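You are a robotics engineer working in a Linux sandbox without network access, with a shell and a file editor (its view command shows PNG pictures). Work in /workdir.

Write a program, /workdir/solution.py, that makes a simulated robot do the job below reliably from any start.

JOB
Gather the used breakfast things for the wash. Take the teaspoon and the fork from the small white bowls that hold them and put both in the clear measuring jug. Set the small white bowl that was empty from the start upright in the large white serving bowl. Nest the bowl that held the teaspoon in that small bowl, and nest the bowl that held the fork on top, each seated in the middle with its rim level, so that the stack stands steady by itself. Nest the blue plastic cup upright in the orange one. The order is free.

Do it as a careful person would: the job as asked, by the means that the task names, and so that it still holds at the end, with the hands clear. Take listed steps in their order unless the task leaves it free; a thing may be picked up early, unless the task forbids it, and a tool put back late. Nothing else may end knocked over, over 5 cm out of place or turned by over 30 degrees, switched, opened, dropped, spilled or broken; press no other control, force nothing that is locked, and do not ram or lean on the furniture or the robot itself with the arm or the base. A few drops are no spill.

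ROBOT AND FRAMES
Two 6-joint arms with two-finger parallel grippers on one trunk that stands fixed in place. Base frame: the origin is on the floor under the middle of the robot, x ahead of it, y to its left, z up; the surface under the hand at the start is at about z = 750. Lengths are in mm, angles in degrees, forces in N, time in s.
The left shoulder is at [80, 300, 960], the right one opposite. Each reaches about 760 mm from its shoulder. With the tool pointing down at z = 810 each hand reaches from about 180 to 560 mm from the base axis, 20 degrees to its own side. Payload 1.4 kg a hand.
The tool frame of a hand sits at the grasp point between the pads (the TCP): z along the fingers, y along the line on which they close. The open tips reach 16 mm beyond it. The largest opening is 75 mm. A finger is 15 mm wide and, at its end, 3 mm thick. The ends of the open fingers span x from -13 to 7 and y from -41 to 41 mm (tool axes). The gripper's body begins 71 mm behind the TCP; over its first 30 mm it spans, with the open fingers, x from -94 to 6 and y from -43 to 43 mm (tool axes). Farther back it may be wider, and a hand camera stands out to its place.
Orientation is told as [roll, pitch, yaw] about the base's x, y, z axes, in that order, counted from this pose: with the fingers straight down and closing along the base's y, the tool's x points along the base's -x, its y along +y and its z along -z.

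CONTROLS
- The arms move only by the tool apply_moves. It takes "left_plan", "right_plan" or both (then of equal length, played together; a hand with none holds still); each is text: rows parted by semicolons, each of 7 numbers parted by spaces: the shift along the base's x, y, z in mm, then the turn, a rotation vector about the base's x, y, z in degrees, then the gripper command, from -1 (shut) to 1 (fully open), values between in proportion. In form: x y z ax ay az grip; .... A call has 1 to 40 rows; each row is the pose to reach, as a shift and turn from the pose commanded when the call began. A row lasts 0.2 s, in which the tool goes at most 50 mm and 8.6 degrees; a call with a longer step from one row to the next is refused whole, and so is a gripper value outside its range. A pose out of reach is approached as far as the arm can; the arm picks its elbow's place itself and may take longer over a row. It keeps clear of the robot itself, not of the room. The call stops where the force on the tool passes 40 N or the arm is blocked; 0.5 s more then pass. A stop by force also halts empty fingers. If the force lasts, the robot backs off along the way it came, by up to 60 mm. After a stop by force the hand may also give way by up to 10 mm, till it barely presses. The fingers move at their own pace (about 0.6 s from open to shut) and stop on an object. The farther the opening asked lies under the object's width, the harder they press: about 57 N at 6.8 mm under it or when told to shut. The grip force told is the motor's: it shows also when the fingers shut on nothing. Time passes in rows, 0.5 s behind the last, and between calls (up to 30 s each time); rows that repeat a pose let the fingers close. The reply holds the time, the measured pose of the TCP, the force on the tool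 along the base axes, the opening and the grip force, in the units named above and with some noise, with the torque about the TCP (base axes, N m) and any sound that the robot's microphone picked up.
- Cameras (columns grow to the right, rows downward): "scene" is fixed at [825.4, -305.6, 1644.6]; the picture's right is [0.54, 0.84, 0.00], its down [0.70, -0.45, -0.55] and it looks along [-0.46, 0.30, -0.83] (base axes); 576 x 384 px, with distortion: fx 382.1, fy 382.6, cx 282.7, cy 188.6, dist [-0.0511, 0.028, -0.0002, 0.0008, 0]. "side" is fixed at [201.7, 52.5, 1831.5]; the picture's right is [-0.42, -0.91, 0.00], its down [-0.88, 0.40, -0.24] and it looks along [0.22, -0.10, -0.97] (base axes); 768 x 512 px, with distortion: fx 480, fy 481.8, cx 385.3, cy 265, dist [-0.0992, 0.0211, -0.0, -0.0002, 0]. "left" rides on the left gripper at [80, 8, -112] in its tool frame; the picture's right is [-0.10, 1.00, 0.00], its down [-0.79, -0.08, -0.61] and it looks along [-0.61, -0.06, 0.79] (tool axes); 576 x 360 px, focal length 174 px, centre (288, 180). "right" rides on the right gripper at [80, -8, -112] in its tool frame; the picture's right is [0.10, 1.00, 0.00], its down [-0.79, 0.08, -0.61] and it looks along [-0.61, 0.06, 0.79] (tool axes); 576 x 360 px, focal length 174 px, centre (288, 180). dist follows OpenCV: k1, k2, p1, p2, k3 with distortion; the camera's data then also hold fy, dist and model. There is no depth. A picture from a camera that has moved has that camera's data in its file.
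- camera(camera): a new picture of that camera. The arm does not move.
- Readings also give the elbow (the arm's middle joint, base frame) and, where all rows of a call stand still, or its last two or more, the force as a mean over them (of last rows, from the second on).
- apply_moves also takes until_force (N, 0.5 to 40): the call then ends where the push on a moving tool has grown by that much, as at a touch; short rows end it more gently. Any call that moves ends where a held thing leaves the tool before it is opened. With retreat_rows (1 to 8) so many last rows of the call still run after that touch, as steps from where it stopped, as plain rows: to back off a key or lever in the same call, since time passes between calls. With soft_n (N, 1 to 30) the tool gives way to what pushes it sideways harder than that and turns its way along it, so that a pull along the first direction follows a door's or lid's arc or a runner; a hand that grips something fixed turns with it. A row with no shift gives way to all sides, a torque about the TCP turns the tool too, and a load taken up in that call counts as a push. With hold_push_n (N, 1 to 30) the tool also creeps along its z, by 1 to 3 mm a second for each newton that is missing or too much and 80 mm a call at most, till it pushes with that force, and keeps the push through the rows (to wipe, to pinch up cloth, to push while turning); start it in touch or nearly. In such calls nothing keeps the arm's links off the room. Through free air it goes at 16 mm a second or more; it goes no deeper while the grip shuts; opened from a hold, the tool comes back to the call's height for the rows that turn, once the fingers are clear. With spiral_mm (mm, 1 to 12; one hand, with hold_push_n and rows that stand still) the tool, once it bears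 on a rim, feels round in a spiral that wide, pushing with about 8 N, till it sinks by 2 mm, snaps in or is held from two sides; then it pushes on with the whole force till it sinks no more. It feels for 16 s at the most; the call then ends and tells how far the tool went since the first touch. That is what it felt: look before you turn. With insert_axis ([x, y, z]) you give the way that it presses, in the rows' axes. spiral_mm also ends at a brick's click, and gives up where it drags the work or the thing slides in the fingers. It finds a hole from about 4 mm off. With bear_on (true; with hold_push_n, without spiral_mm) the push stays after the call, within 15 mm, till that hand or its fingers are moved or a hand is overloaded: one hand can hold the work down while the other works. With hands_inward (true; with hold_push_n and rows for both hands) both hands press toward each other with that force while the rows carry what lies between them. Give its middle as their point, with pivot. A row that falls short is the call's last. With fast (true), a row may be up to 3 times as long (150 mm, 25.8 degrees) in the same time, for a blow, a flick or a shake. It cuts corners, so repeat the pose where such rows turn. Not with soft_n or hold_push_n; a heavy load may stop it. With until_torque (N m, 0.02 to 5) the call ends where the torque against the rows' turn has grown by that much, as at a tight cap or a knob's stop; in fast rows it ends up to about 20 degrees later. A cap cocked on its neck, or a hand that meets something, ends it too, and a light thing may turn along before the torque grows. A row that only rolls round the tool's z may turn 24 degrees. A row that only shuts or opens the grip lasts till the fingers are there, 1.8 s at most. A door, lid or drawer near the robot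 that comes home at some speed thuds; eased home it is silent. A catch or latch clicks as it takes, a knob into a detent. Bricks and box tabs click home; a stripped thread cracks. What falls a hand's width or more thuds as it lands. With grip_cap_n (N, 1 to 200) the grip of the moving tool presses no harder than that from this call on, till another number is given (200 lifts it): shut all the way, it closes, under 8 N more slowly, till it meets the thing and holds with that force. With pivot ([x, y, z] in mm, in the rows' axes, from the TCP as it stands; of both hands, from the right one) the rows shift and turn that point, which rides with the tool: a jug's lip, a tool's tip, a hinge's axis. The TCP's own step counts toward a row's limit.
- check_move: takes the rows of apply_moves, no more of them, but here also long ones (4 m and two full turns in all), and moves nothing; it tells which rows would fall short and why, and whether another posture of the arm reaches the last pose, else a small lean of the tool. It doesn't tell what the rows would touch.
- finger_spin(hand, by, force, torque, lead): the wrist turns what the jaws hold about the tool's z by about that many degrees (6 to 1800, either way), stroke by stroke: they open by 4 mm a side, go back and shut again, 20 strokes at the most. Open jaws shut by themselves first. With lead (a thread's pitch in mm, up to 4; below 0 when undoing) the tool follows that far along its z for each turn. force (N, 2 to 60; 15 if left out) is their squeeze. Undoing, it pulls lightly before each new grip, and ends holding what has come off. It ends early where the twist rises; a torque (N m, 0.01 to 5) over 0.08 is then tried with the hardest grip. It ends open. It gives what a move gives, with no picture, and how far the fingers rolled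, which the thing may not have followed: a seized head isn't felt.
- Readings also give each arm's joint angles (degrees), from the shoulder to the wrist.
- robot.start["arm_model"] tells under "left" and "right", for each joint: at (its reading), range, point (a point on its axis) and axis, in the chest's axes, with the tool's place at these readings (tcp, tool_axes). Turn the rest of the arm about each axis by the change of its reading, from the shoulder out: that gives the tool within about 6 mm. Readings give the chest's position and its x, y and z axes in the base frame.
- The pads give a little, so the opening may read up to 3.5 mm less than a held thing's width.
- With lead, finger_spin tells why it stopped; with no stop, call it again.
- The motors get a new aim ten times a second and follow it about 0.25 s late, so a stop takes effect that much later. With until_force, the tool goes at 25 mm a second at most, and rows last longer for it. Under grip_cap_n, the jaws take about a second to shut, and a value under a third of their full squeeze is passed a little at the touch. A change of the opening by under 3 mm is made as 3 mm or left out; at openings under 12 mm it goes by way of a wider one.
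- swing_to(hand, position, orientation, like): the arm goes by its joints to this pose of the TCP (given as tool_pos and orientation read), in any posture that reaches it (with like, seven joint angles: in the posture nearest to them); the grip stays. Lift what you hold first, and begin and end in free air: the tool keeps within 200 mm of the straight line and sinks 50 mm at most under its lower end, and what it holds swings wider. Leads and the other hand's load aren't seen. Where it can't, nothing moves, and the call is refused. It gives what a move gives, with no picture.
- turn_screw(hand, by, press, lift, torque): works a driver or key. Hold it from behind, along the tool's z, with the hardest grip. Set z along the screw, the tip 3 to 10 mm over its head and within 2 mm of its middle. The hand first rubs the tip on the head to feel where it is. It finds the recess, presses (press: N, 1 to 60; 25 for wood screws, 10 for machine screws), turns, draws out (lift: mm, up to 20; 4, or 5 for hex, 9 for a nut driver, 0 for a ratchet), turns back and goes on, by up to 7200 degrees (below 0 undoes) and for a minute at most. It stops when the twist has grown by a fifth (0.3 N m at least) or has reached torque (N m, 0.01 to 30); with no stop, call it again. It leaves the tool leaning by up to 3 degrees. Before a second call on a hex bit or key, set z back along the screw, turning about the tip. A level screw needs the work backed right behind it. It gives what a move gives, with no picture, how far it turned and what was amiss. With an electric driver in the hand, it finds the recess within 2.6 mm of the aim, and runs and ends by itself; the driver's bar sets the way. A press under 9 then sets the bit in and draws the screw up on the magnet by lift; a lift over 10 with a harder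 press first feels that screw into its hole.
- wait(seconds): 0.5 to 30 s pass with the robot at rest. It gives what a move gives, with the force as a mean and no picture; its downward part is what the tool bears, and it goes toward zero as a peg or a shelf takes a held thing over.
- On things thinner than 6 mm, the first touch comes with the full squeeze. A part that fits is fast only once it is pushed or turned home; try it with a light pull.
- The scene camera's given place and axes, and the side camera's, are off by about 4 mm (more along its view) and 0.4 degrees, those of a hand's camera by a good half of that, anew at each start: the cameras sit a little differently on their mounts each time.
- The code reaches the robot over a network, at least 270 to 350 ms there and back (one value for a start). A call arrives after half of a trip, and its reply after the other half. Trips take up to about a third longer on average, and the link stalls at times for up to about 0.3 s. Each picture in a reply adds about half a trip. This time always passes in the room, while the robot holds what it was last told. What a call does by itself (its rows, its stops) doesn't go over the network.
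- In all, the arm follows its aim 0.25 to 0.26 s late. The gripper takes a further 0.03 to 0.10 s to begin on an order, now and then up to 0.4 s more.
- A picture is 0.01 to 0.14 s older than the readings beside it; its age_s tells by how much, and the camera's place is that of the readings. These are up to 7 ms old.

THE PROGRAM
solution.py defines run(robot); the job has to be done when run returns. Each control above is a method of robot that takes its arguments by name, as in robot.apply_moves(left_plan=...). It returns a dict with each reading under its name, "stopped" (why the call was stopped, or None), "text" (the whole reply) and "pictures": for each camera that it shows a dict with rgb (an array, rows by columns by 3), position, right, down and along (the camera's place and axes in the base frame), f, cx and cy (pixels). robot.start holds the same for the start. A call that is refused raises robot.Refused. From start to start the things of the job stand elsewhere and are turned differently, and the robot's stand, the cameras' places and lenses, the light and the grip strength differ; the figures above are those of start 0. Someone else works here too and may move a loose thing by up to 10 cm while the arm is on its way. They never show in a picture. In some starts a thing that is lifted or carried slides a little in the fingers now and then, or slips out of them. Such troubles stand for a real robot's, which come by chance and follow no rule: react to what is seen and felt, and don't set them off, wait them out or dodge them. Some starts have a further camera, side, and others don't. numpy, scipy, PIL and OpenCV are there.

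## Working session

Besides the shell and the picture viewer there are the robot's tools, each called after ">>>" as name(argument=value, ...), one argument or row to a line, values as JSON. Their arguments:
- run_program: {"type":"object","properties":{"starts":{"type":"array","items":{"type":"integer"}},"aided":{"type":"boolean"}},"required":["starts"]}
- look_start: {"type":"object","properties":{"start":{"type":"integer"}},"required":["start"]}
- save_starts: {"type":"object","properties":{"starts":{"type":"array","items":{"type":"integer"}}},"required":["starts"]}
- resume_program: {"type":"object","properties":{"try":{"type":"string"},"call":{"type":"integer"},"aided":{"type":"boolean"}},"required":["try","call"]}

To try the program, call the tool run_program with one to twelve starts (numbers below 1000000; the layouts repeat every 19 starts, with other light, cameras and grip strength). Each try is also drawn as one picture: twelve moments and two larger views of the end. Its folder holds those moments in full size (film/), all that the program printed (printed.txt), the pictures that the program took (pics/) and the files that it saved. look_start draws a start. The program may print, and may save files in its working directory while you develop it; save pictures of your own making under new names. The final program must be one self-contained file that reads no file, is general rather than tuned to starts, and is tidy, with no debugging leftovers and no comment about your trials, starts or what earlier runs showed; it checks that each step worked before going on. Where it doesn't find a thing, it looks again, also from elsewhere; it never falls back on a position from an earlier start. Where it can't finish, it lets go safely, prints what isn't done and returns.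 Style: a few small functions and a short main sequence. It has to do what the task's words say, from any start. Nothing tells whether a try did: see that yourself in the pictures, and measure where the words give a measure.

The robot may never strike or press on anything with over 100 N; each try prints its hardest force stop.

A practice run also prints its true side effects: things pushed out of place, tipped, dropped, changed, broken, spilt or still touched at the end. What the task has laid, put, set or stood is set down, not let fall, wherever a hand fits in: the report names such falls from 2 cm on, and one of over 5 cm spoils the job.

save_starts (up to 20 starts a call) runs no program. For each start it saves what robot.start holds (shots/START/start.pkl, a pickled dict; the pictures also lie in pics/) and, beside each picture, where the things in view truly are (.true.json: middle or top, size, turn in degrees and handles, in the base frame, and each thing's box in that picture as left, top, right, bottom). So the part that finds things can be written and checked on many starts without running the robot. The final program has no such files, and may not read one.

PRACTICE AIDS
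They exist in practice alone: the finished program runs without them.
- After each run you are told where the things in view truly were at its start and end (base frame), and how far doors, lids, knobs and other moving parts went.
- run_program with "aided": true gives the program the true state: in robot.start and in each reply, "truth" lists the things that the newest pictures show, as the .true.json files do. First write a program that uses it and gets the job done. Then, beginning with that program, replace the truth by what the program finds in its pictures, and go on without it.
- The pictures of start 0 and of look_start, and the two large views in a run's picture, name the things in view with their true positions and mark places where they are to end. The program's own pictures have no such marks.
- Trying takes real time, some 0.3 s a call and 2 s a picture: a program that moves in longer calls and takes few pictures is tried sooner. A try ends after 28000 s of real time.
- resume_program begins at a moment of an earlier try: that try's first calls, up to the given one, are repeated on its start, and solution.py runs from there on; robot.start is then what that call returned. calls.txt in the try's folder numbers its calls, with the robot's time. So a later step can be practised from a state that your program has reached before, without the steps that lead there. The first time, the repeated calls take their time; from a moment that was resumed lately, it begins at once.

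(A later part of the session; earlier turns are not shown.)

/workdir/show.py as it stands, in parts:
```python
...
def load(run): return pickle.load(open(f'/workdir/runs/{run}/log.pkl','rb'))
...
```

```bash
cd /workdir && sed -n 300,600p prog_v1.py
```

```text
            self.state += step
            for vessel in standing:
                vessel.centre[:2] = self.state[self.slot[vessel.name]]
        self.cov = np.linalg.inv(total)
        self.aim(view)

    def look(self, arm):
        moved = np.abs(arm.q - self.posture[arm.name]).max()
        self.posture[arm.name] = arm.q
        self.loosen(arm.name, np.radians(0.25 + 0.6 * min(1, moved / 0.7)))
        for vessel in self.vessels:
            self.loosen(vessel.name, 0.7)
        view = self.picture(arm.name)
        first = self.cov[self.slot[arm.name][5], self.slot[arm.name][5]] > 0.05 ** 2
        held = [v for v in self.vessels if v.holder is arm]
        clear = view.clear.copy()
        for vessel in held:
            follow_hand(vessel)
            view.hide(vessel.surface())
        self.correct(view, (22, 16, 11, 8, 5, 3, 2, 1.5) if first else (8, 5, 3, 2, 1.5))
        view.clear = clear
        for vessel in held:
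            follow_hand(vessel)
            vessel.support = fit_loose(view, vessel, (10, 7, 5, 3, 2, 1.5, 1.5))
            note_hold(vessel, arm)
        return view

    def survey(self):
        for name in self.fixed:
            self.correct(self.picture(name), (6, 4, 3, 2, 1.5))

    def clearance(self, points, ignore=None):
        gaps = [v.distance(points) for v in self.vessels if v is not ignore and not v.holder]
        from_jug = np.linalg.norm(points[..., :2] - self.jug.centre[:2], axis=-1)
        handle = np.maximum(points[..., 2] - self.jug.centre[2] + 12, np.abs(from_jug - 90) - 22)
        gaps += [np.maximum(handle, 0) + 4, points[..., 2] - TABLE - 40]
        gaps += [u.distance(points) for u in self.cutlery if u is not ignore and not u.holder]
        return np.min(gaps, axis=(0, -1))


def note_hold(thing, arm):
    place, axes = arm.pose()
    thing.holder, thing.hold = arm, (axes.T @ (thing.centre - place), axes.T @ thing.axes)


def follow_hand(thing):
    place, axes = thing.holder.pose()
    thing.centre, thing.axes = place + axes @ thing.hold[0], axes @ thing.hold[1]


class Utensil:
    """centre is the spot on the handle to be gripped; the first axis points to the head, the third off the upper face."""
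    def __init__(self, name, bowl, level, length, rise):
        self.name, self.bowl, self.level = name, bowl, level
        self.tip = np.array([length, 0.0, rise])
        self.centre, self.axes, self.holder, self.inside = np.zeros(3), np.eye(3), None, None

    def surface(self):
        return self.centre + np.linspace([115 - self.tip[0] - 24, 0, 0], self.tip, 12) @ self.axes.T

    def distance(self, points):
        ends = self.surface()[[0, -1]]
        share = np.clip((points - ends[0]) @ (ends[1] - ends[0]) / np.sum((ends[1] - ends[0]) ** 2), 0, 1)
        return np.linalg.norm(points - ends[0] - share[..., None] * (ends[1] - ends[0]), axis=-1) - 8


def grid(*values):
    return [v.ravel() for v in np.meshgrid(*values, indexing="ij")]


def about(axis, degrees):
    return turn(np.radians(degrees)[..., None] * np.asarray(axis, float))


def tool_poses(hold, centres, axes):
    """Where the tool must be for the thing that it holds so to have these poses."""
    tool_axes = axes @ hold[1].T
    return centres - apply(tool_axes, hold[0]), tool_axes


def rate(world, arm, places, axes, rise, opening, ignore, skip_tips=False):
    points = hand_points(opening)
    slack = np.minimum(arm.slack(places, axes), arm.slack(places + rise * UP, axes))
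    gap = np.full(len(places), -50.0)
    near = slack > -20
    if near.any():
        gap[near] = world.clearance(places[near, None] + points @ np.swapaxes(axes[near], 1, 2), ignore)
    return np.minimum(slack, 16) + 2 * np.minimum(slack - 3, 0) + np.minimum(gap, 16) + 3 * np.minimum(gap - 4, 0)


def travel(world, arm, place, axes):
    cargo = [t for t in world.vessels + world.cutlery if t.holder is arm]
    start, start_axes = arm.pose()
    for thing in cargo:
        follow_hand(thing)
    points = np.vstack([hand_points(arm.opening)] + [(t.surface() - start) @ start_axes for t in cargo])
    goal = arm.solve(place, axes)[0]
    share = np.linspace(0, 1, 201)[:, None]
    path_axes = arm.forward(arm.q + arm.bias + share * (goal - arm.bias - arm.q))[1]
    straight, bump = start + share * (place - start), np.minimum(1, 3.5 * np.minimum(share, 1 - share))
    detours = np.stack(grid([0, -50, -100, -160], [0], [0, 40, 80, 130]), 1)
    paths = straight + bump * detours[:, None]
    probes, probe_axes = paths[:, 12:-12:8], path_axes[12:-12:8]
    gap = world.clearance(probes[:, :, None] + points @ np.swapaxes(probe_axes, 1, 2)).min(1)
    miss = arm.solve(probes, np.broadcast_to(probe_axes, probes.shape + (3,)))[1].max(1)
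    best = np.argmax(np.minimum(gap, 35) - miss - np.linalg.norm(detours, axis=1) / 25)
    trace("travel", detours[best], gap[best], miss[best])
    check(arm.follow(paths[best], path_axes))


def trace(*a):
    pass


class Trouble(Exception):
    pass


def check(stopped):
    if stopped:
        raise Trouble(stopped)


def park(world, arm):
    side = np.sign(arm.points[0, 1])
    place = np.array([270, 370 * side, 1030.0])
    if np.linalg.norm(arm.pose()[0] - place) > 30:
        travel(world, arm, place, about(UP, 18 * side) @ about([0, 1, 0], -15) @ TOOL_DOWN)


def employ(world, arm):
    for other in world.arms:
        if other is not arm:
            park(world, other)


def close_in(world, arm, goal, way, gaps):
    """Steps in along way, taking a new look before each step. goal gives the tool's pose at the end."""
    planned = goal()[0]
    for gap in gaps:
        world.look(arm)
        place, axes = goal()
        if np.linalg.norm(place - planned) > 25 and not any(t.holder for t in world.vessels + world.cutlery):
            raise Trouble("the target has moved")
        check(arm.line(place + gap * way, axes, step=12 if gap < 30 else 25))


def rim_hold(vessel, lean, side):
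    """The vessel's pose in tool axes when its rim is pinched."""
    wall, depth = (17, 17) if vessel.colour == "white" else (5, 13)
    axes = about([0, 1, 0], wall) @ about(UP, 90 * side) @ about([0, 1, 0], -lean) @ TOOL_DOWN
    pinch = np.array([vessel.wall(depth) - 0.5, 0, -depth])
    tip = np.array([0.35 * depth * np.tan(np.radians(lean)) * np.cos(np.radians(lean)), 0, 16 - 0.35 * depth * np.sin(np.radians(lean)) ** 2 / np.cos(np.radians(lean))])
    return tip - axes.T @ pinch, axes.T


def nest(world, vessel, below, pitch):
    spins = about(UP, np.arange(0, 360, 10.0))
    rise = below.centre[2] + 22 - (below.centre[2] + pitch - vessel.height)
    lift = below.centre[2] + pitch + rise - vessel.centre[2]
    options = []
    for arm in world.arms:
        for lean, side in zip(*grid([10, 20, 30, 40, 50], [-1, 1])):
            hold = rim_hold(vessel, lean, side)
            takes = rate(world, arm, *tool_poses(hold, vessel.centre, spins), min(lift, 120), 30, vessel)
            leaves = rate(world, arm, *tool_poses(hold, below.centre + pitch * UP, spins), rise, 16, vessel if below is world.serving else below)
            twist = np.abs((np.arange(36)[:, None] - np.arange(36) + 18) % 36 - 18)
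            total = takes[:, None] + leaves - 0.2 * twist - lean / 3
            take, leave = np.unravel_index(total.argmax(), total.shape)
            options.append((total.max(), arm, hold, take, leave, lean, side, takes[take], leaves[leave]))
    score, arm, hold, take, leave, *rest = max(options, key=lambda o: o[0])
    trace("plan", vessel.name, arm.name, score, take, leave, rest)
    employ(world, arm)
    goal = lambda: tool_poses(hold, vessel.centre, spins[take])
    arm.grip = 32 / 37.5 - 1
    travel(world, arm, goal()[0] + 100 * UP, goal()[1])
    close_in(world, arm, goal, -goal()[1][:, 2], (45, 18, 0))
    world.look(arm)
    trace("at", arm.pose()[0] - goal()[0])
    check(arm.jaws(0))
    vessel.axes = spins[take]
    note_hold(vessel, arm)
    check(arm.line(arm.pose()[0] + 45 * UP, step=15))
    world.look(arm)
    check(arm.line(arm.pose()[0] + (min(lift, 120) - 35) * UP))

    def goal():
        normal = hold[1].T @ vessel.hold[1][:, 2]
        level = (vessel.hold[0], hold[1] @ turn(np.cross(UP, normal)))
        return tool_poses(level, np.r_[below.centre[:2], below.centre[2] + pitch], spins[leave])
    travel(world, arm, goal()[0] + rise * UP, goal()[1])
    close_in(world, arm, goal, UP, (rise - 15, 40, 14) if vessel.colour == "white" else (rise - 8, rise - 35, 40, 14))
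    world.look(arm)
    arm.line(goal()[0] - 14 * UP, goal()[1], step=4, until_force=5)
    world.look(arm)
    trace("down", arm.pose()[0] - goal()[0])
    arm.jaws(15)
    vessel.holder, vessel.inside = None, below
    place, axes = arm.pose()
    arm.line(place - 30 * axes[:, 2], step=12)
    arm.line(arm.pose()[0] + 60 * UP)
    view = world.look(arm)
    trace("end", fit_loose(view, vessel, (6, 4, 3, 2, 1.5)), vessel.centre - below.centre, np.degrees(vessel.axes[:2, 2]))


def utensil_hold(angle):
    axes = about([0, 1, 0], angle - 90) @ about(UP, 180) @ TOOL_DOWN
    return np.array([0, 0, 9.0]), axes.T


def stow(world, utensil):
    jug = world.jug
    rolls = np.arange(-40, 41, 10.0)
    options = []
    for arm in world.arms:
        heading = np.degrees(np.arctan2(*(jug.centre - arm.points[0])[1::-1]))
        swing, lean, spin = grid([-40, -20, 0, 20, 40], np.arange(5, 31, 5.0), [-20, 0, 20])
        axes = about(UP, heading + swing) @ about([0, 1, 0], 90 + lean) @ about([1, 0, 0], 180 + spin)
        tips = -unit(np.cross(np.cross(UP, -axes[:, :, 0]), UP)) * np.minimum(34, 10 + lean)[:, None] + (8 - jug.height) * UP
        offsets = tips - axes @ utensil.tip
        for angle in (65, 70, 75, 80, 85, 90):
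            hold = utensil_hold(angle)
            takes = rate(world, arm, *tool_poses(hold, utensil.centre, utensil.axes @ about([1, 0, 0], rolls)), 50, 22, utensil) - (rolls / 10) ** 2
            leaves = rate(world, arm, *tool_poses(hold, jug.centre + offsets, axes), jug.height + 10, 18, utensil) + lean / 4 - np.abs(spin) / 10 - np.abs(swing) / 20
            k = leaves.argmax()
            options.append((takes.max() + leaves.max(), arm, hold, rolls[takes.argmax()], offsets[k], axes[k], tips[k], angle, swing[k], lean[k], spin[k], takes.max(), leaves.max()))
    score, arm, hold, roll, offset, stand, tip, *rest = max(options, key=lambda o: o[0])
    trace("plan", utensil.name, arm.name, score, roll, rest)
    employ(world, arm)
    goal = lambda: tool_poses(hold, utensil.centre, utensil.axes @ about([1, 0, 0], roll))
    arm.grip = 24 / 37.5 - 1
    travel(world, arm, goal()[0] + 75 * UP, goal()[1])
    close_in(world, arm, goal, -goal()[1][:, 2], (45, 18, 0))
    world.look(arm)
    trace("at", arm.pose()[0] - goal()[0])
    check(arm.jaws(0))
    utensil.holder, utensil.hold = arm, hold
    check(arm.line(arm.pose()[0] + 70 * UP, step=15))
    world.look(arm)
    goal = lambda: tool_poses(hold, jug.centre + offset, stand)
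    way = np.r_[-0.6 * tip[:2], jug.height + 15] / (jug.height + 15)
    travel(world, arm, goal()[0] + (jug.height + 15) * way, goal()[1])
    close_in(world, arm, goal, way, (jug.height - 10, 70, 18))
    arm.line(goal()[0] - 8 * UP, goal()[1], step=4, until_force=4)
    world.look(arm)
    trace("down", arm.pose()[0] - goal()[0])
    arm.jaws(22)
    utensil.holder, utensil.inside = None, jug
    utensil.centre, utensil.axes = jug.centre + offset, stand
    place, axes = arm.pose()
    arm.line(place - 25 * axes[:, 2] + 15 * UP, step=12)
    arm.line(arm.pose()[0] - 30 * axes[:, 2] + 60 * UP)
    world.look(arm)


def attempt(world, step, *things):
    for _ in range(3):
        try:
            return step(world, *things)
        except Trouble as trouble:
            trace("TROUBLE", trouble)
            if things[0].holder:
                raise
            for arm in world.arms:
                if arm.pose()[0][2] < 950:
                    arm.line(arm.pose()[0] + 80 * UP)


def run(robot):
    world = World(robot)
    for arm in world.arms:
        arm.line(arm.pose()[0] + 110 * UP, about([0, 1, 0], -20) @ TOOL_DOWN)
    world.survey()
    for arm in world.arms:
        world.look(arm)
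    for utensil in world.cutlery:
        attempt(world, stow, utensil)
    attempt(world, nest, world.blue, world.orange, 44)
    for bowl, below, pitch in zip(world.bowls, [world.serving] + world.bowls, (-24, 25, 25)):
        attempt(world, nest, bowl, below, pitch)
    for arm in world.arms:
        park(world, arm)
    world.survey()
```

```bash
cd /workdir && cat wrap.py show.py an13.py last.sh lay.py mont.py; sed -n 20,135p prog_v1.py
```

```text
# dev wrapper: logging and oracle hooks around prog.py
import pickle, traceback, sys, time
import numpy as np
import prog as P
np.set_printoptions(precision=1,suppress=True,linewidth=250,legacy='1.25')
OUT=open('dbg.txt','w',buffering=1); ITEMS=[]; MOVES=[]; G=dict(calls=0,truth=[],last={})
def fmt(a): return f'{a:.1f}' if isinstance(a,float) else '['+' '.join(fmt(x) for x in a)+']' if isinstance(a,(list,tuple)) else str(a)
def say(*a): print(G['calls'],*[fmt(x) for x in a],file=OUT)
P.trace=say
NAMES=('teaspoon','fork','cereal bowl','serving bowl','plastic cup','measuring jug')
class Spy:
    def __init__(s,robot): s.r=robot; s.start=robot.start; s.Refused=robot.Refused
    def __getattr__(s,n):
        def f(**k):
            r=getattr(s.r,n)(**k); G['calls']+=1
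            if n=='apply_moves': MOVES.append((G['calls'],k,{a:b for a,b in r.items() if a not in('pictures','truth')}))
            if r.get('stopped'): say('STOP',r['stopped'][:150])
            for line in r['text'].split('\n'):
                if 'sound' in line or 'heard' in line or 'short' in line: say('TEXT',line[:200])
            if n=='camera':
                G['pic']=r['pictures'][k['camera']]; G['truth']=[t for t in r.get('truth') or [] if 'centre' in t and t['name'] in NAMES]
                ch=[t for t in G['truth'] if (t['name'],tuple(t['centre']),t['tilt']) not in G['last']]
                for t in ch: G['last'][(t['name'],tuple(t['centre']),t['tilt'])]=1
                if ch and len(ITEMS)>1: say('      T',*[f"{t['name'][:5]}{[int(x) for x in t['centre']]} y{t['yaw']:.0f} t{t['tilt']} z{int(t['foot_top_z'][0])}".replace(', ',',') for t in ch])
            return r
        return f
def near(name,xy):
    c=[t for t in G['truth'] if t['name']==name]
    return min(c,key=lambda t:np.linalg.norm(np.array(t['centre'][:2])-xy)) if c else None
def jug_xy(t): y=np.radians(t['yaw']); return np.array(t['centre'][:2])-15*np.array([np.cos(y),np.sin(y)])
def oracle_init(w,robot):
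    T=G['truth']=[t for t in robot.start['truth'] if 'centre' in t]
    b=sorted([t['centre'][:2] for t in T if t['name']=='cereal bowl'],key=lambda c:-c[1])
    for v,c in zip(w.bowls,b): w.put(v,c,1)
    w.put(w.serving,near('serving bowl',0)['centre'][:2],1); w.put(w.jug,jug_xy(near('measuring jug',0)),1)
    v=P.View(robot.start['pictures']['scene']); cups=[t['centre'] for t in T if t['name']=='plastic cup']
    cups.sort(key=lambda c:-(P.sample(v.rgb,v.project(np.array([[c]],float)))[0,0]@[-1,0,1]))
    w.put(w.blue,cups[0][:2],1); w.put(w.orange,cups[1][:2],1); oracle_cutlery(w)
def oracle_cutlery(w):
    for u in w.cutlery:
        t=near(u.name,0)
        if t and not u.holder and not u.inside:
            u.axes=P.about(P.UP,t['yaw']); u.centre=np.r_[(np.array(t['centre'])-(44 if u.name=='teaspoon' else 45)*u.axes[:,0])[:2],u.level]
def oracle_update(w):
    oracle_cutlery(w)
    for v in w.vessels:
        if v.holder or v.inside: continue
        n={'white':'cereal bowl' if v.radius<100 else 'serving bowl','clear':'measuring jug'}.get(v.colour,'plastic cup')
        t=near(n,v.centre[:2])
        if t is None: continue
        xy=jug_xy(t) if v is w.jug else np.array(t['centre'][:2]); d=np.linalg.norm(xy-v.centre[:2])
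        if 6<d<110 and min(np.linalg.norm(xy-o.centre[:2]) for o in w.vessels if o is not v)>30: say('ORACLE moved',v.name,xy-v.centre[:2]); w.put(v,xy,1)
def run(robot,oracle=True,main=None):
    spy=Spy(robot); init=P.World.__init__; pic=P.World.picture; look=P.World.look
    def init2(w,r):
        init(w,r); G['world']=w
        if oracle: oracle_init(w,r)
    def pic2(w,name):
        v=pic(w,name)
        ITEMS.append(dict(cam=name,pic=G['pic'],truth=G['truth'],call=G['calls'],arms={a.name:(a.q,a.bias.copy(),a.opening) for a in w.arms},view=v,
            things={t.name:(t.centre.copy(),t.axes.copy(),t.holder and t.holder.name,t.inside and t.inside.name) for t in w.vessels+w.cutlery}))
        if oracle: oracle_update(w)
        return v
    def look2(w,arm,*a,**k):
        p0=arm.pose()[0]; v=look(w,arm,*a,**k)
        held=[f'{t.name} sup {t.support:.2f} c {t.centre} tilt {np.degrees(t.axes[:2,2])}' for t in w.vessels if t.holder is arm]
        say('   look',arm.name[0],arm.pose()[0],'d',arm.pose()[0]-p0,'open',arm.opening,'n',sum(s[0] for s in v.support.values()),*held)
        ITEMS[-1]['after']={t.name:(t.centre.copy(),t.axes.copy()) for t in w.vessels+w.cutlery}
        return v
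    P.World.__init__=init2; P.World.picture=pic2; P.World.look=look2
    try: (main or P.run)(spy)
    except Exception: say(traceback.format_exc()); print('EXCEPTION',traceback.format_exc()[-300:])
    for it in ITEMS: v=it.pop('view'); it['pose']=(v.place,v.axes)
    pickle.dump(dict(start=robot.start,items=ITEMS,moves=MOVES),open('log.pkl','wb'))
# python3 show.py RUN out cols call call ...   : logged pictures with the model drawn in
import sys,pickle,cv2,numpy as np,prog as P
from mont import mont
def load(run): return pickle.load(open(f'/workdir/runs/{run}/log.pkl','rb'))
RAD={'serving bowl':123.2,'blue cup':36.2,'orange cup':36.2,'jug':59}
def draw(it,k=2,model=True):
    v=P.View(it['pic']); v.place,v.axes=it['pose']
    im=cv2.resize(np.ascontiguousarray(it['pic']['rgb'][...,::-1]),None,fx=k,fy=k,interpolation=cv2.INTER_CUBIC)
    for n,(c,ax,*r) in (it.get('after') or it['things']).items() if model else []:
        pts=c+np.linspace([-20,0,0],[115,0,0],12)@ax.T if n in('teaspoon','fork') else c+RAD.get(n,73.8)*P.spokes(36)@ax.T
        for p in (v.project(pts)+.5)*k-.5:
            if abs(p).max()<4000: cv2.circle(im,tuple(np.int32(p.round())),1,(255,0,255),-1)
    return im
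if __name__=='__main__':
    L=load(sys.argv[1]); calls=[int(c) for c in sys.argv[4:]]; its=[it for it in L['items'] if it['call'] in calls]
    cols=int(sys.argv[3]); w=1728//cols
    mont([draw(i) for i in its],cols,sys.argv[2],[i['call'] for i in its],(w,w*360//576))
# offline: global detection on the saved start pictures
import pickle,sys,time,numpy as np,prog as P
from prog import *
from lay import layout
np.set_printoptions(precision=2,suppress=True,linewidth=200)
class Fake:
    def __init__(s,st,side=True):
        s.start=dict(st); s.start['pictures']={k:v for k,v in st['pictures'].items() if side or k!='side'}
    def camera(s,camera): return {'pictures':s.start['pictures']}
TILES=box([330,530,730],np.arange(-500,501,200),[0])
if __name__=='__main__':
  for s in range(int(sys.argv[1]),int(sys.argv[2])):
    t0=time.time(); w=World(Fake(pickle.load(open(f'shots/{s}/start.pkl','rb')),False)); L=layout(s); out=[]
    views=[w.picture(n) for n in w.fixed]
    T={w.serving:[L['serving']],w.jug:[L['jug']],w.blue:L['cups'],w.orange:L['cups'],**{b:[L[k] for k in('fork bowl','spoon bowl','empty bowl')] for b in w.bowls}}
    for v in w.vessels:
        if v is w.blue: views=w.survey(); out.append(str([int(x.good) for x in views]))
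        sc,c=find_vessel(w,v,views,TILES); w.put(v,c,8); out.append(f'{v.name[:3]} {sc:.2f} {min(np.linalg.norm(c[:2]-t) for t in T[v]):3.0f}')
    views=w.survey(); out.append('\n     ')
    for v in w.vessels:
        d=Vessel('x',v.colour,np.c_[v.depths,v.radii]); sc,c=find_vessel(w,d,views,TILES) if v not in w.bowls[1:] else (0,0)
        m=sum(x.match[v] for x in views)
        out.append(f'{v.name[:3]} e{min(np.linalg.norm(v.centre[:2]-t) for t in T[v]):3.0f} m{m[0]/m[1]:.2f} false {sc:.2f}')
    print(s,' | '.join(out),f'{time.time()-t0:.0f}s',flush=True)
ls -d /workdir/runs/* | tail -${1:-1} | head -1
import json,glob,pickle,numpy as np
def layout(s):
    T={}
    for f in glob.glob(f'/workdir/shots/{s}/pics/*.true.json'):
        for t in json.load(open(f))['things']:
            if 'centre' in t: T[(t['name'],tuple(t['centre']))]=t
    T=list(T.values()); o={}
    b=sorted([t['centre'][:2] for t in T if t['name']=='cereal bowl'],key=lambda c:c[1])
    o['fork bowl'],o['spoon bowl'],o['empty bowl']=map(np.array,b)
    g=lambda n:[t for t in T if t['name']==n]
    o['serving']=np.array(g('serving bowl')[0]['centre'][:2]); j=g('measuring jug')[0]; y=np.radians(j['yaw'])
    o['jug']=np.array(j['centre'][:2])-15*np.array([np.cos(y),np.sin(y)]); o['jug yaw']=j['yaw']
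    o['cups']=[np.array(t['centre'][:2]) for t in g('plastic cup')]
    return o
import sys,cv2,numpy as np
def mont(ims,cols,out,labels=None,size=None):
    ims=[cv2.imread(i) if isinstance(i,str) else i for i in ims]
    h,w=ims[0].shape[:2]
    if size: w,h=size
    ims=[cv2.resize(i,(w,h),interpolation=cv2.INTER_AREA if i.shape[1]>w else cv2.INTER_CUBIC).copy() for i in ims]
    for k,i in enumerate(ims): cv2.putText(i,str(labels[k] if labels else k),(4,18),0,0.6,(0,255,255),2)
    while len(ims)%cols: ims.append(np.zeros_like(ims[0]))
    cv2.imwrite(out,np.vstack([np.hstack(ims[r:r+cols]) for r in range(0,len(ims),cols)]))
if __name__=='__main__':
    import os
    fs=sys.argv[3:]; mont(fs,int(sys.argv[2]),sys.argv[1],[os.path.basename(f)[:-4] for f in fs])

def turn_between(start, end):
    """Rotation vectors that take the axes start to the axes end."""
    change = end @ np.swapaxes(start, -1, -2)
    return Rotation.from_matrix(change.reshape(-1, 3, 3)).as_rotvec().reshape(change.shape[:-1])


def apply(axes, v):
    return (axes @ np.asarray(v, float)[..., None])[..., 0]


class Arm:
    def __init__(self, robot, name):
        model = robot.start["arm_model"][name]
        chest = np.array(robot.start["chest position"])
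        self.robot, self.name = robot, name
        self.zero = np.radians(model["at"])[JOINTS]
        self.low, self.high = np.radians(model["range"])[JOINTS].T
        self.points = np.array(model["point"])[JOINTS] + chest
        self.axes = unit(np.array(model["axis"])[JOINTS])
        self.tcp = np.array(model["tcp"]) + chest
        self.tool = Rotation.from_matrix(np.array(model["tool_axes"]).T).as_matrix()
        self.bias = np.zeros(6)
        self.grip = 1.0
        self.read(robot.start)

    def forward(self, q):
        axes, shift, pivots, spins = np.eye(3) + 0 * q[..., :1, None], 0, [], []
        for i, (point, axis) in enumerate(zip(self.points, self.axes)):
            pivots.append(axes @ point + shift)
            spins.append(axes @ axis)
            axes = axes @ turn(axis * (q[..., i, None] - self.zero[i]))
            shift = pivots[-1] - axes @ point
        place = axes @ self.tcp + shift
        pivots, spins = np.stack(pivots, -2), np.stack(spins, -2)
        jacobian = np.concatenate([np.cross(spins, place[..., None, :] - pivots), 200 * spins], -1)
        return place, axes @ self.tool, jacobian

    def solve(self, place, axes, seed=None):
        q = np.broadcast_to(self.zero if seed is None else seed, place.shape[:-1] + (6,))
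        for _ in range(25):
            now, now_axes, jacobian = self.forward(q)
            error = np.concatenate([place - now, 200 * turn_between(now_axes, axes)], -1)
            normal = jacobian @ np.swapaxes(jacobian, -1, -2) + 100 * np.eye(6)
            step = np.linalg.solve(normal, jacobian @ error[..., None])[..., 0]
            step /= np.maximum(1, np.abs(step).max(-1, keepdims=True) / 0.4)
            q = np.clip(q + step, self.low, self.high)
        return q, np.linalg.norm(error, axis=-1)

    def slack(self, place, axes):
        q, miss = self.solve(place, axes)
        room = np.degrees(np.minimum(q - self.low, self.high - q)) - [0, 0, 22, 0, 0, 0]
        return np.where(miss < 1, room.min(-1), -30 - miss / 10)

    def read(self, reply):
        self.reply = reply
        place = np.array(reply[self.name + "_tool_pos"])
        axes = Rotation.from_euler("xyz", reply[self.name + "_orientation"], degrees=True).as_matrix() @ TOOL_DOWN
        self.q = self.solve(place, axes, np.radians(reply[self.name + "_joint angles"])[JOINTS])[0]
        self.opening = reply[self.name + "_opening"]
        self.force = np.array(reply[self.name + "_ft_force"])
        return reply["stopped"]

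    def pose(self):
        return self.forward(self.q + self.bias)[:2]

    def play(self, shifts, turns, **options):
        rows = np.column_stack([shifts, np.degrees(turns), np.full(len(shifts), self.grip)])
        plan = "; ".join(" ".join(f"{value:.2f}" for value in row) for row in rows)
        return self.read(self.robot.apply_moves(**{self.name + "_plan": plan}, **options))

    def line(self, place, axes=None, step=30, **options):
        axes = self.pose()[1] if axes is None else axes
        goal, goal_axes, _ = self.forward(self.solve(place, axes, self.q)[0] - self.bias)
        now, now_axes, _ = self.forward(self.q)
        shift, spin = goal - now, turn_between(now_axes, goal_axes)
        count = int(min(40, 1 + max(np.linalg.norm(shift) / step, np.linalg.norm(spin) / 0.12)))
        share = np.arange(1, count + 1)[:, None] / count
        return self.play(share * shift, share * spin, **options)

    def follow(self, path, path_axes):
        """Plays a densely sampled path that begins at the present pose."""
        effort = np.r_[0, np.maximum(np.linalg.norm(np.diff(path, axis=0), axis=1) / 26,
                                     np.linalg.norm(turn_between(path_axes[:-1], path_axes[1:]), axis=1) / 0.09).cumsum()]
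        marks = np.unique(np.searchsorted(effort, np.linspace(0, effort[-1], int(effort[-1]) + 2)))
        for first in range(0, len(marks) - 1, 24):
            start, rest = marks[first], marks[first + 1:first + 25]
            stopped = self.play(path[rest] - path[start], turn_between(path_axes[start], path_axes[rest]))
            if stopped:
                return stopped

    def jaws(self, opening, **options):
        self.grip = opening / 37.5 - 1
        return self.play(np.zeros((2, 3)), np.zeros((2, 3)), **options)


class View:
    def __init__(self, picture):
        self.given = (np.array(picture["position"], float),
                      Rotation.from_matrix(np.array([picture[k] for k in ("right", "down", "along")]).T).as_matrix())
        self.place, self.axes = self.given
        self.focal = np.array([picture["f"], picture.get("fy", picture["f"])])
        self.centre = np.array([picture["cx"], picture["cy"]]) - 0.5
        self.dist = np.array(picture.get("dist", np.zeros(5)))
        self.rgb = cv2.GaussianBlur(np.asarray(picture["rgb"], np.float32), (0, 0), 0.7)
        self.clear = np.zeros(self.rgb.shape[:2], np.float32)
        self.clear[2:-2, 2:-2] = 1

    def project(self, points):
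        x, y, z = np.moveaxis((points - self.place) @ self.axes, -1, 0)
        x, y = (np.clip(v / np.maximum(z, 1), -3, 3) for v in (x, y))
        k1, k2, p1, p2, k3 = self.dist
        r2 = x * x + y * y
        gain = 1 + r2 * (k1 + r2 * (k2 + r2 * k3))
        bent = [x * gain + 2 * p1 * x * y + p2 * (r2 + 2 * x * x), y * gain + 2 * p2 * x * y + p1 * (r2 + 2 * y * y)]
        return np.stack(bent, -1) * self.focal + self.centre
```

View /workdir/start0/pics/000_scene.png

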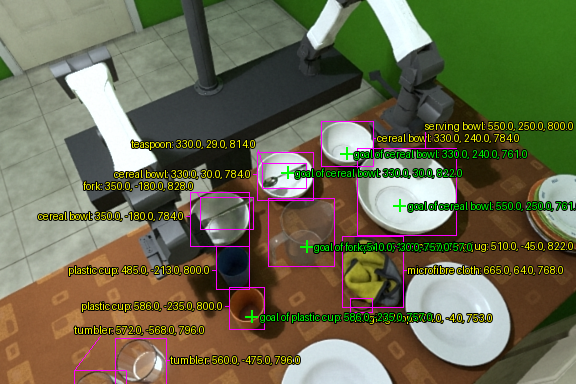

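```bash
cd /workdir && ls runs runs/013_start2 runs/013_start2/pics | head -60; cat runs/013_start2/dbg.txt | head -120 | cut -c1-220; cat shots/3/pics/*scene.true.json | python3 -c "
import json,sys
for t in json.load(sys.stdin)['things'][:30]: print(t)" | cut -c1-250 | head -12
```

```text
runs:
002_start9
004_start0
005_start3
005_start5
006_start1
007_start1
008_start1
009_start3
010_start3
011_start3
012_start3
013_start0
013_start1
013_start2
013_start4
013_start5
013_start6
014_start0
014_start7
014_start8

runs/013_start2:
calls.txt
dbg.txt
film
film.png
log.pkl
pics
printed.txt
solution.py

runs/013_start2/pics:
000_left.json
000_left.png
000_right.json
000_right.png
000_scene.json
000_scene.png
000_side.json
000_side.png
003_scene.json
003_scene.png
004_side.json
004_side.png
005_left.json
005_left.png
006_right.json
006_right.png
010_right.json
010_right.png
012_right.json
012_right.png
014_right.json
014_right.png
017_right.json
017_right.png
020_right.json
020_right.png
023_right.json
5    look l [393.  306.3 992.1] d [-1.7  3.3  1. ] open 75.0 n 487
6    look r [ 396.8 -301.4  989.1] d [-1.6  1.2 -2.9] open 75.0 n 479
6 plan teaspoon right 35.9 20.0 [85 0 30.0 0 18.1 17.7]
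6 travel [0 0 0] 128.5 0.0
7 travel [0 0 0] 47.5 0.0
9    look r [381.9  66.1 893.7] d [ 6.  -4.7 -2.5] open 24.1 n 185
11    look r [361.7  80.  862.7] d [ 0.1 -0.7 -0.5] open 24.1 n 173
13    look r [367.   79.2 836.4] d [-1.4  1.2  0.1] open 24.1 n 165
15    look r [379.1  71.4 817.2] d [ 0.  -0.2  0.4] open 24.1 n 147
15 at [ 2.1 -2.4 -0.2]
18       T teasp[380,26,872] y-92 t7 z862
18    look r [377.3  68.9 871.3] d [-0.3 -0.1 -0.5] open 7.8 n 175
18 travel [-50   0  80] 33.8 0.0
20       T teasp[596,-59,995] y-172 t95 z930
20    look r [ 612.7  -53.  1028.6] d [-1.8  3.7  3.2] open 1.7 n 65
22       T teasp[596,-64,958] y-170 t95 z894
22    look r [613.4 -58.5 992. ] d [-0.4  0.3  0.4] open 1.7 n 83
24       T teasp[588,-68,894] y-170 t95 z830
24    look r [606.9 -61.7 928.2] d [ 2.   0.3 -0.4] open 1.7 n 146
26 STOP stopped in row 2 (right hand): the force on the tool changed by as much as was asked; the commanded pose now lies on the row's line, as far along as t
27       T teasp[579,-74,852] y-170 t95 z787
27    look r [598.2 -66.8 884.9] d [ 1.4 -1.4 -0.3] open 1.7 n 174
27 down [ 1.7 -0.4 23.6]
31       T teasp[580,-67,806] y-166 t48 z748
31    look r [558.2 -85.6 984.7] d [-0.6 -0.5 -1.9] open 21.6 n 174
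31 plan fork right 56.0 0.0 [75 0 5.0 0 27.3 28.7]
31 travel [ 0  0 40] 43.7 0.0
33    look r [ 400.3 -134.   928.8] d [ 1.2 -1.1  3.9] open 24.8 n 252
35    look r [ 399.4 -121.3  873.3] d [ 0.6 -0.8 -0. ] open 24.8 n 124
37    look r [ 399.8 -123.2  851.6] d [-1.2  1.5  0.1] open 24.8 n 107
39    look r [ 400.1 -133.2  831.8] d [ 0.1 -0.1  0.3] open 24.8 n 76
39 at [ 0.1 -0.5  0.1]
42       T fork[399,-181,885] y-91 t1 z874
42    look r [ 398.2 -135.9  887.2] d [-0.1  0.2 -1. ] open 9.0 n 156
42 travel [ 0  0 80] 31.7 0.0
44       T fork[591,-67,1011] y-156 t85 z913
44    look r [ 591.6  -65.4 1056.3] d [-2.1  3.8 -2.7] open 9.0 n 53
46       T fork[591,-70,985] y-165 t85 z887
46    look r [ 590.3  -69.8 1029.4] d [ 0.1 -0.6 -0.3] open 9.0 n 61
48       T fork[588,-71,945] y-168 t87 z847
48    look r [586.  -71.8 988.8] d [ 0.4 -1.2  0.3] open 9.0 n 77
50 STOP stopped in row 6 (right hand): the force on the tool changed by as much as was asked; the commanded pose now lies on the row's line, as far along as t
51       T teasp[580,-67,805] y-166 t48 z748 fork[590,-70,889] y-157 t79 z791
51    look r [595.3 -69.  930.5] d [ 1.5 -1.5  0.1] open 9.0 n 128
51 down [12.5  3.4 29.3]
55       T teasp[580,-65,806] y-163 t49 z748 fork[591,-66,836] y-118 t62 z745
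55    look r [ 544.6  -90.8 1011.1] d [-0.9  0.5 -1. ] open 22.1 n 89
55 plan blue cup right 50.7 24 24 [40 1 32.0 32.0]
55 travel [0 0 0] 59.8 0.0
57    look r [ 559.7 -327.9  965.5] d [-2.9  2.   6.5] open 31.9 n 217
59    look r [ 544.3 -325.9  885.6] d [-0.  -1.4 -0.8] open 31.9 n 224
61    look r [ 554.1 -327.   855.8] d [ 0.5  1.  -1.1] open 31.9 n 203
63    look r [ 569.4 -334.4  848.7] d [ 0.3  0.2 -0.2] open 31.9 n 188
63 at [ 0.8 -0.5  0.5]
66       T plast[589,-306,829] y86 t2 z778
66    look r [ 567.6 -334.8  878.4] d [-0.2  0.3 -1.4] open 4.2 n 101 blue cup sup 0.96 c [ 588.5 -308.2  878.8] tilt [ 2.3 -0.9]
67 travel [-50   0 130] 18.9 0.0
69       T plast[648,-208,936] y86 t2 z884
69    look r [ 623.8 -236.2  985. ] d [ 0.  -3.6  1.3] open 4.2 n 46 blue cup sup 0.97 c [ 643.1 -209.2  986. ] tilt [-1.4 -0. ]
71       T plast[648,-204,910] y86 t1 z859
71    look r [ 623.6 -230.2  960.8] d [-0.9  1.2  0.9] open 4.2 n 67 blue cup sup 0.97 c [ 642.1 -203.4  961.3] tilt [0.3 0.4]
73       T plast[656,-202,886] y86 t3 z834 plast[651,-204,803] y-169 t6 z749
73    look r [ 630.5 -232.1  935.3] d [-0.1 -1.4  0.2] open 4.2 n 15 blue cup sup 0.95 c [ 649.8 -205.4  936.8] tilt [-1.7 -0.4]
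75       T plast[646,-204,879] y86 t1 z829
75    look r [ 622.7 -232.1  931.6] d [0.6 1.7 2. ] open 4.2 n 24 blue cup sup 0.97 c [ 641.8 -205.   932.3] tilt [ 0.4 -0. ]
77       T plast[649,-203,858] y86 t1 z807 plast[648,-205,801] y-168 t3 z749
77    look r [ 626.1 -231.   909.5] d [-0.5  0.4 -0.6] open 4.2 n 19 blue cup sup 0.95 c [ 644.8 -204.4  910.2] tilt [ 0.7 -0. ]
78 STOP stopped in row 2 (right hand): the force on the tool changed by as much as was asked; the commanded pose now lies on the row's line, as far along as t
79       T plast[647,-204,853] y86 t1 z802 plast[648,-204,800] y-167 t0 z750
79    look r [ 624.1 -232.1  904.7] d [-0.  -0.8 -0.3] open 4.2 n 12 blue cup sup 0.99 c [ 643.2 -205.2  904.9] tilt [0.9 0.2]
79 down [-1.6 -0.2 12.3]
83       T plast[648,-204,844] y87 t0 z794
83    look r [ 610.1 -223.1  996.9] d [-0.7 -0.5 -1.9] open 15.1 n 74
83 end 0.9 [-2.   0.7 45.4] [2.1 1.4]
83 plan empty bowl left 43.7 23 23 [10 1 20.2 26.8]
83 travel [0 0 0] 89.7 0.0
84 travel [0 0 0] 78.3 0.0
86    look l [332.8 187.9 918.1] d [ 0.9 -0.4  1.5] open 31.5 n 302
88    look l [321.3 178.1 861. ] d [ 0.3 -0.2 -0.6] open 31.5 n 252
90    look l [323.4 182.7 830.6] d [-0.6 -1.1 -0.4] open 31.5 n 220
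92    look l [332.6 184.4 817.1] d [ 0.1 -0.1 -0.2] open 31.5 n 223
92 at [ 0.9 -1.2  2. ]
95       T cerea[370,235,812] y-94 t4 z772
95    look l [323.  186.7 847.6] d [ 0.   0.6 -0.3] open 4.2 n 159 empty bowl sup 0.78 c [372.9 235.7 843.7] tilt [ 3.  -0.5]
96 travel [ 0  0 40] 36.3 0.0
98       T cerea[598,244,905] y-95 t2 z868
98    look l [551.1 195.6 942. ] d [-2.  -0.4 -3.1] open 4.2 n 178 empty bowl sup 0.57 c [597.3 242.3 944.8] tilt [2.2 3.1]
100       T cerea[603,252,868] y-95 t2 z830
100    look l [555.8 202.1 901.9] d [ 0.8  0.8 -0.3] open 4.2 n 145 empty bowl sup 0.59 c [602.4 246.9 905.7] tilt [ 3.2 -2.4]
102       T cerea[602,254,828] y-94 t2 z791
102    look l [553.2 205.9 861.5] d [ 0.3 -0.9  0.1] open 4.2 n 144 empty bowl sup 0.44 c [598.6 247.9 869.6] tilt [-2.   1.4]
104       T cerea[604,255,809] y-94 t1 z773
104    look l [556.  206.7 842.1] d [ 0.  -0.   0.4] open 4.2 n 132 empty bowl sup 0.49 c [600.7 249.2 848.2] tilt [ 1.1 -0.9]
105 STOP stopped in row 3 (left hand): the force on the tool changed by as much as was asked; the commanded pose now lies on the row's line, as far along as th
106       T cerea[600,252,798] y-94 t1 z762
106    look l [552.8 204.6 833.6] d [0.5 1.2 0.2] open 4.2 n 135 empty bowl sup 0.32 c [598.3 249.7 836.1] tilt [ 2.3 -2.1]
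106 down [-3.9 -1.4 11.2]
110       T cerea[598,252,792] y-97 t0 z758
110    look l [549.9 208.5 921.7] d [0.1 2.2 0.7] open 15.1 n 184
110 end 0.9 [ -1.8   2.1 -22.9] [ 0.4 -0.2]
110 plan teaspoon's bowl left 48.9 12 12 [10 -1 20.2 32.0]
110 travel [0 0 0] 53.3 0.0
112    look l [342.9  95.9 917.6] d [-0.9  0.1  0.3] open 32.1 n 252
114    look l [327.   98.6 862.6] d [-0.8 -0.8 -0.1] open 32.1 n 239
116    look l [334.1  95.4 832.1] d [-0.9  0.5 -0.3] open 32.1 n 215
118    look l [339.6  96.  813.5] d [-0.5  0.6 -0.1] open 32.1 n 205
118 at [-1.2  1.5 -1.5]
121       T cerea[366,43,804] y-88 t6 z760
121    look l [325.9 106.5 841.2] d [-0.1  0.5 -0.4] open 3.1 n 111 teaspoon's bowl sup 0.99 c [366.8  43.6 837.4] tilt [ 5.  -3.4]
122 travel [ 0  0 80] 37.4 0.0
124       T cerea[599,247,884] y-88 t1 z848
124    look l [559.7 309.7 915.7] d [-0.7  0.9 -3.1] open 3.1 n 43 teaspoon's bowl sup 0.82 c [601.7 246.7 917.6] tilt [ 1.4 -0.3]
126       T cerea[601,253,858] y-89 t1 z822
126    look l [562.1 316.5 890.2] d [ 0.5 -0.1 -0.2] open 3.1 n 41 teaspoon's bowl sup 0.53 c [599.5 257.  897. ] tilt [-1.  -1.8]
128       T cerea[602,249,862] y-89 t2 z826
128    look l [562.4 313.3 891.7] d [-0.2  0.1  0.5] open 3.1 n 41 teaspoon's bowl sup 0.69 c [600.5 253.6 900.8] tilt [-0.5 -0.2]
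130       T cerea[602,249,829] y-89 t2 z791
130    look l [562.2 313.5 858.7] d [ 0.4 -0.5  0. ] open 3.1 n 50 teaspoon's bowl sup 0.98 c [602.8 250.2 862.6] tilt [0.5 1.6]
131 STOP stopped in row 3 (left hand): the force on the tool changed by as much as was asked; the commanded pose now lies on the row's line, as far along as th
132       T cerea[599,253,792] y-97 t1 z757 cerea[597,253,818] y-89 t2 z781
{'name': 'teaspoon', 'centre': [380.0, 29.0, 814.0], 'size': [140.0, 29.0, 14.0], 'yaw': -90.0, 'tilt': 0, 'foot_top_z': [807.0, 822.0], 'handles': [[380.0, 48.0, 814.0]], 'box': [267, 157, 308, 181]}
{'name': 'measuring jug', 'centre': [560.0, -45.0, 822.0], 'size': [173.0, 120.0, 145.0], 'yaw': -90.0, 'tilt': 0, 'foot_top_z': [750.0, 895.0], 'handles': [[560.0, -125.0, 830.0]], 'box': [278, 188, 341, 254]}
{'name': 'fork', 'centre': [400.0, -180.0, 828.0], 'size': [195.0, 25.0, 22.0], 'yaw': -90.0, 'tilt': 1, 'foot_top_z': [815.0, 840.0], 'handles': [[400.0, -152.0, 824.0]], 'box': [216, 191, 259, 217]}
{'name': 'cereal bowl', 'centre': [380.0, 240.0, 784.0], 'size': [150.0, 148.0, 68.0], 'yaw': -90.0, 'tilt': 0, 'foot_top_z': [750.0, 818.0], 'box': [319, 116, 370, 158]}
{'name': 'serving bowl', 'centre': [600.0, 250.0, 800.0], 'size': [250.0, 246.0, 100.0], 'yaw': -90.0, 'tilt': 0, 'foot_top_z': [750.0, 850.0], 'box': [358, 137, 454, 218]}
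{'name': 'cereal bowl', 'centre': [380.0, 30.0, 784.0], 'size': [150.0, 148.0, 68.0], 'yaw': -90.0, 'tilt': 0, 'foot_top_z': [750.0, 818.0], 'box': [261, 147, 316, 194]}
{'name': 'cereal bowl', 'top': [380.0, 240.0, 758.0], 'size': [54.0, 54.0], 'yaw': -90.0}
{'name': 'cereal bowl', 'centre': [400.0, -180.0, 784.0], 'size': [150.0, 148.0, 68.0], 'yaw': -90.0, 'tilt': 0, 'foot_top_z': [750.0, 818.0], 'box': [204, 188, 257, 240]}
{'name': 'bowl', 'top': [380.0, 30.0, 758.0], 'size': [54.0, 54.0], 'yaw': -90.0}
{'name': 'plastic cup', 'centre': [538.0, -295.0, 800.0], 'size': [74.0, 72.0, 100.0], 'yaw': 132.0, 'tilt': 0, 'foot_top_z': [750.0, 850.0], 'box': [197, 258, 232, 301]}
{'name': 'plastic beaker', 'top': [661.0, -255.0, 754.0], 'size': [39.0, 39.0], 'yaw': 92.0}
{'name': 'plastic cup', 'centre': [661.0, -255.0, 800.0], 'size': [74.0, 72.0, 100.0], 'yaw': 92.0, 'tilt': 0, 'foot_top_z': [750.0, 850.0], 'box': [243, 290, 279, 333]}
```

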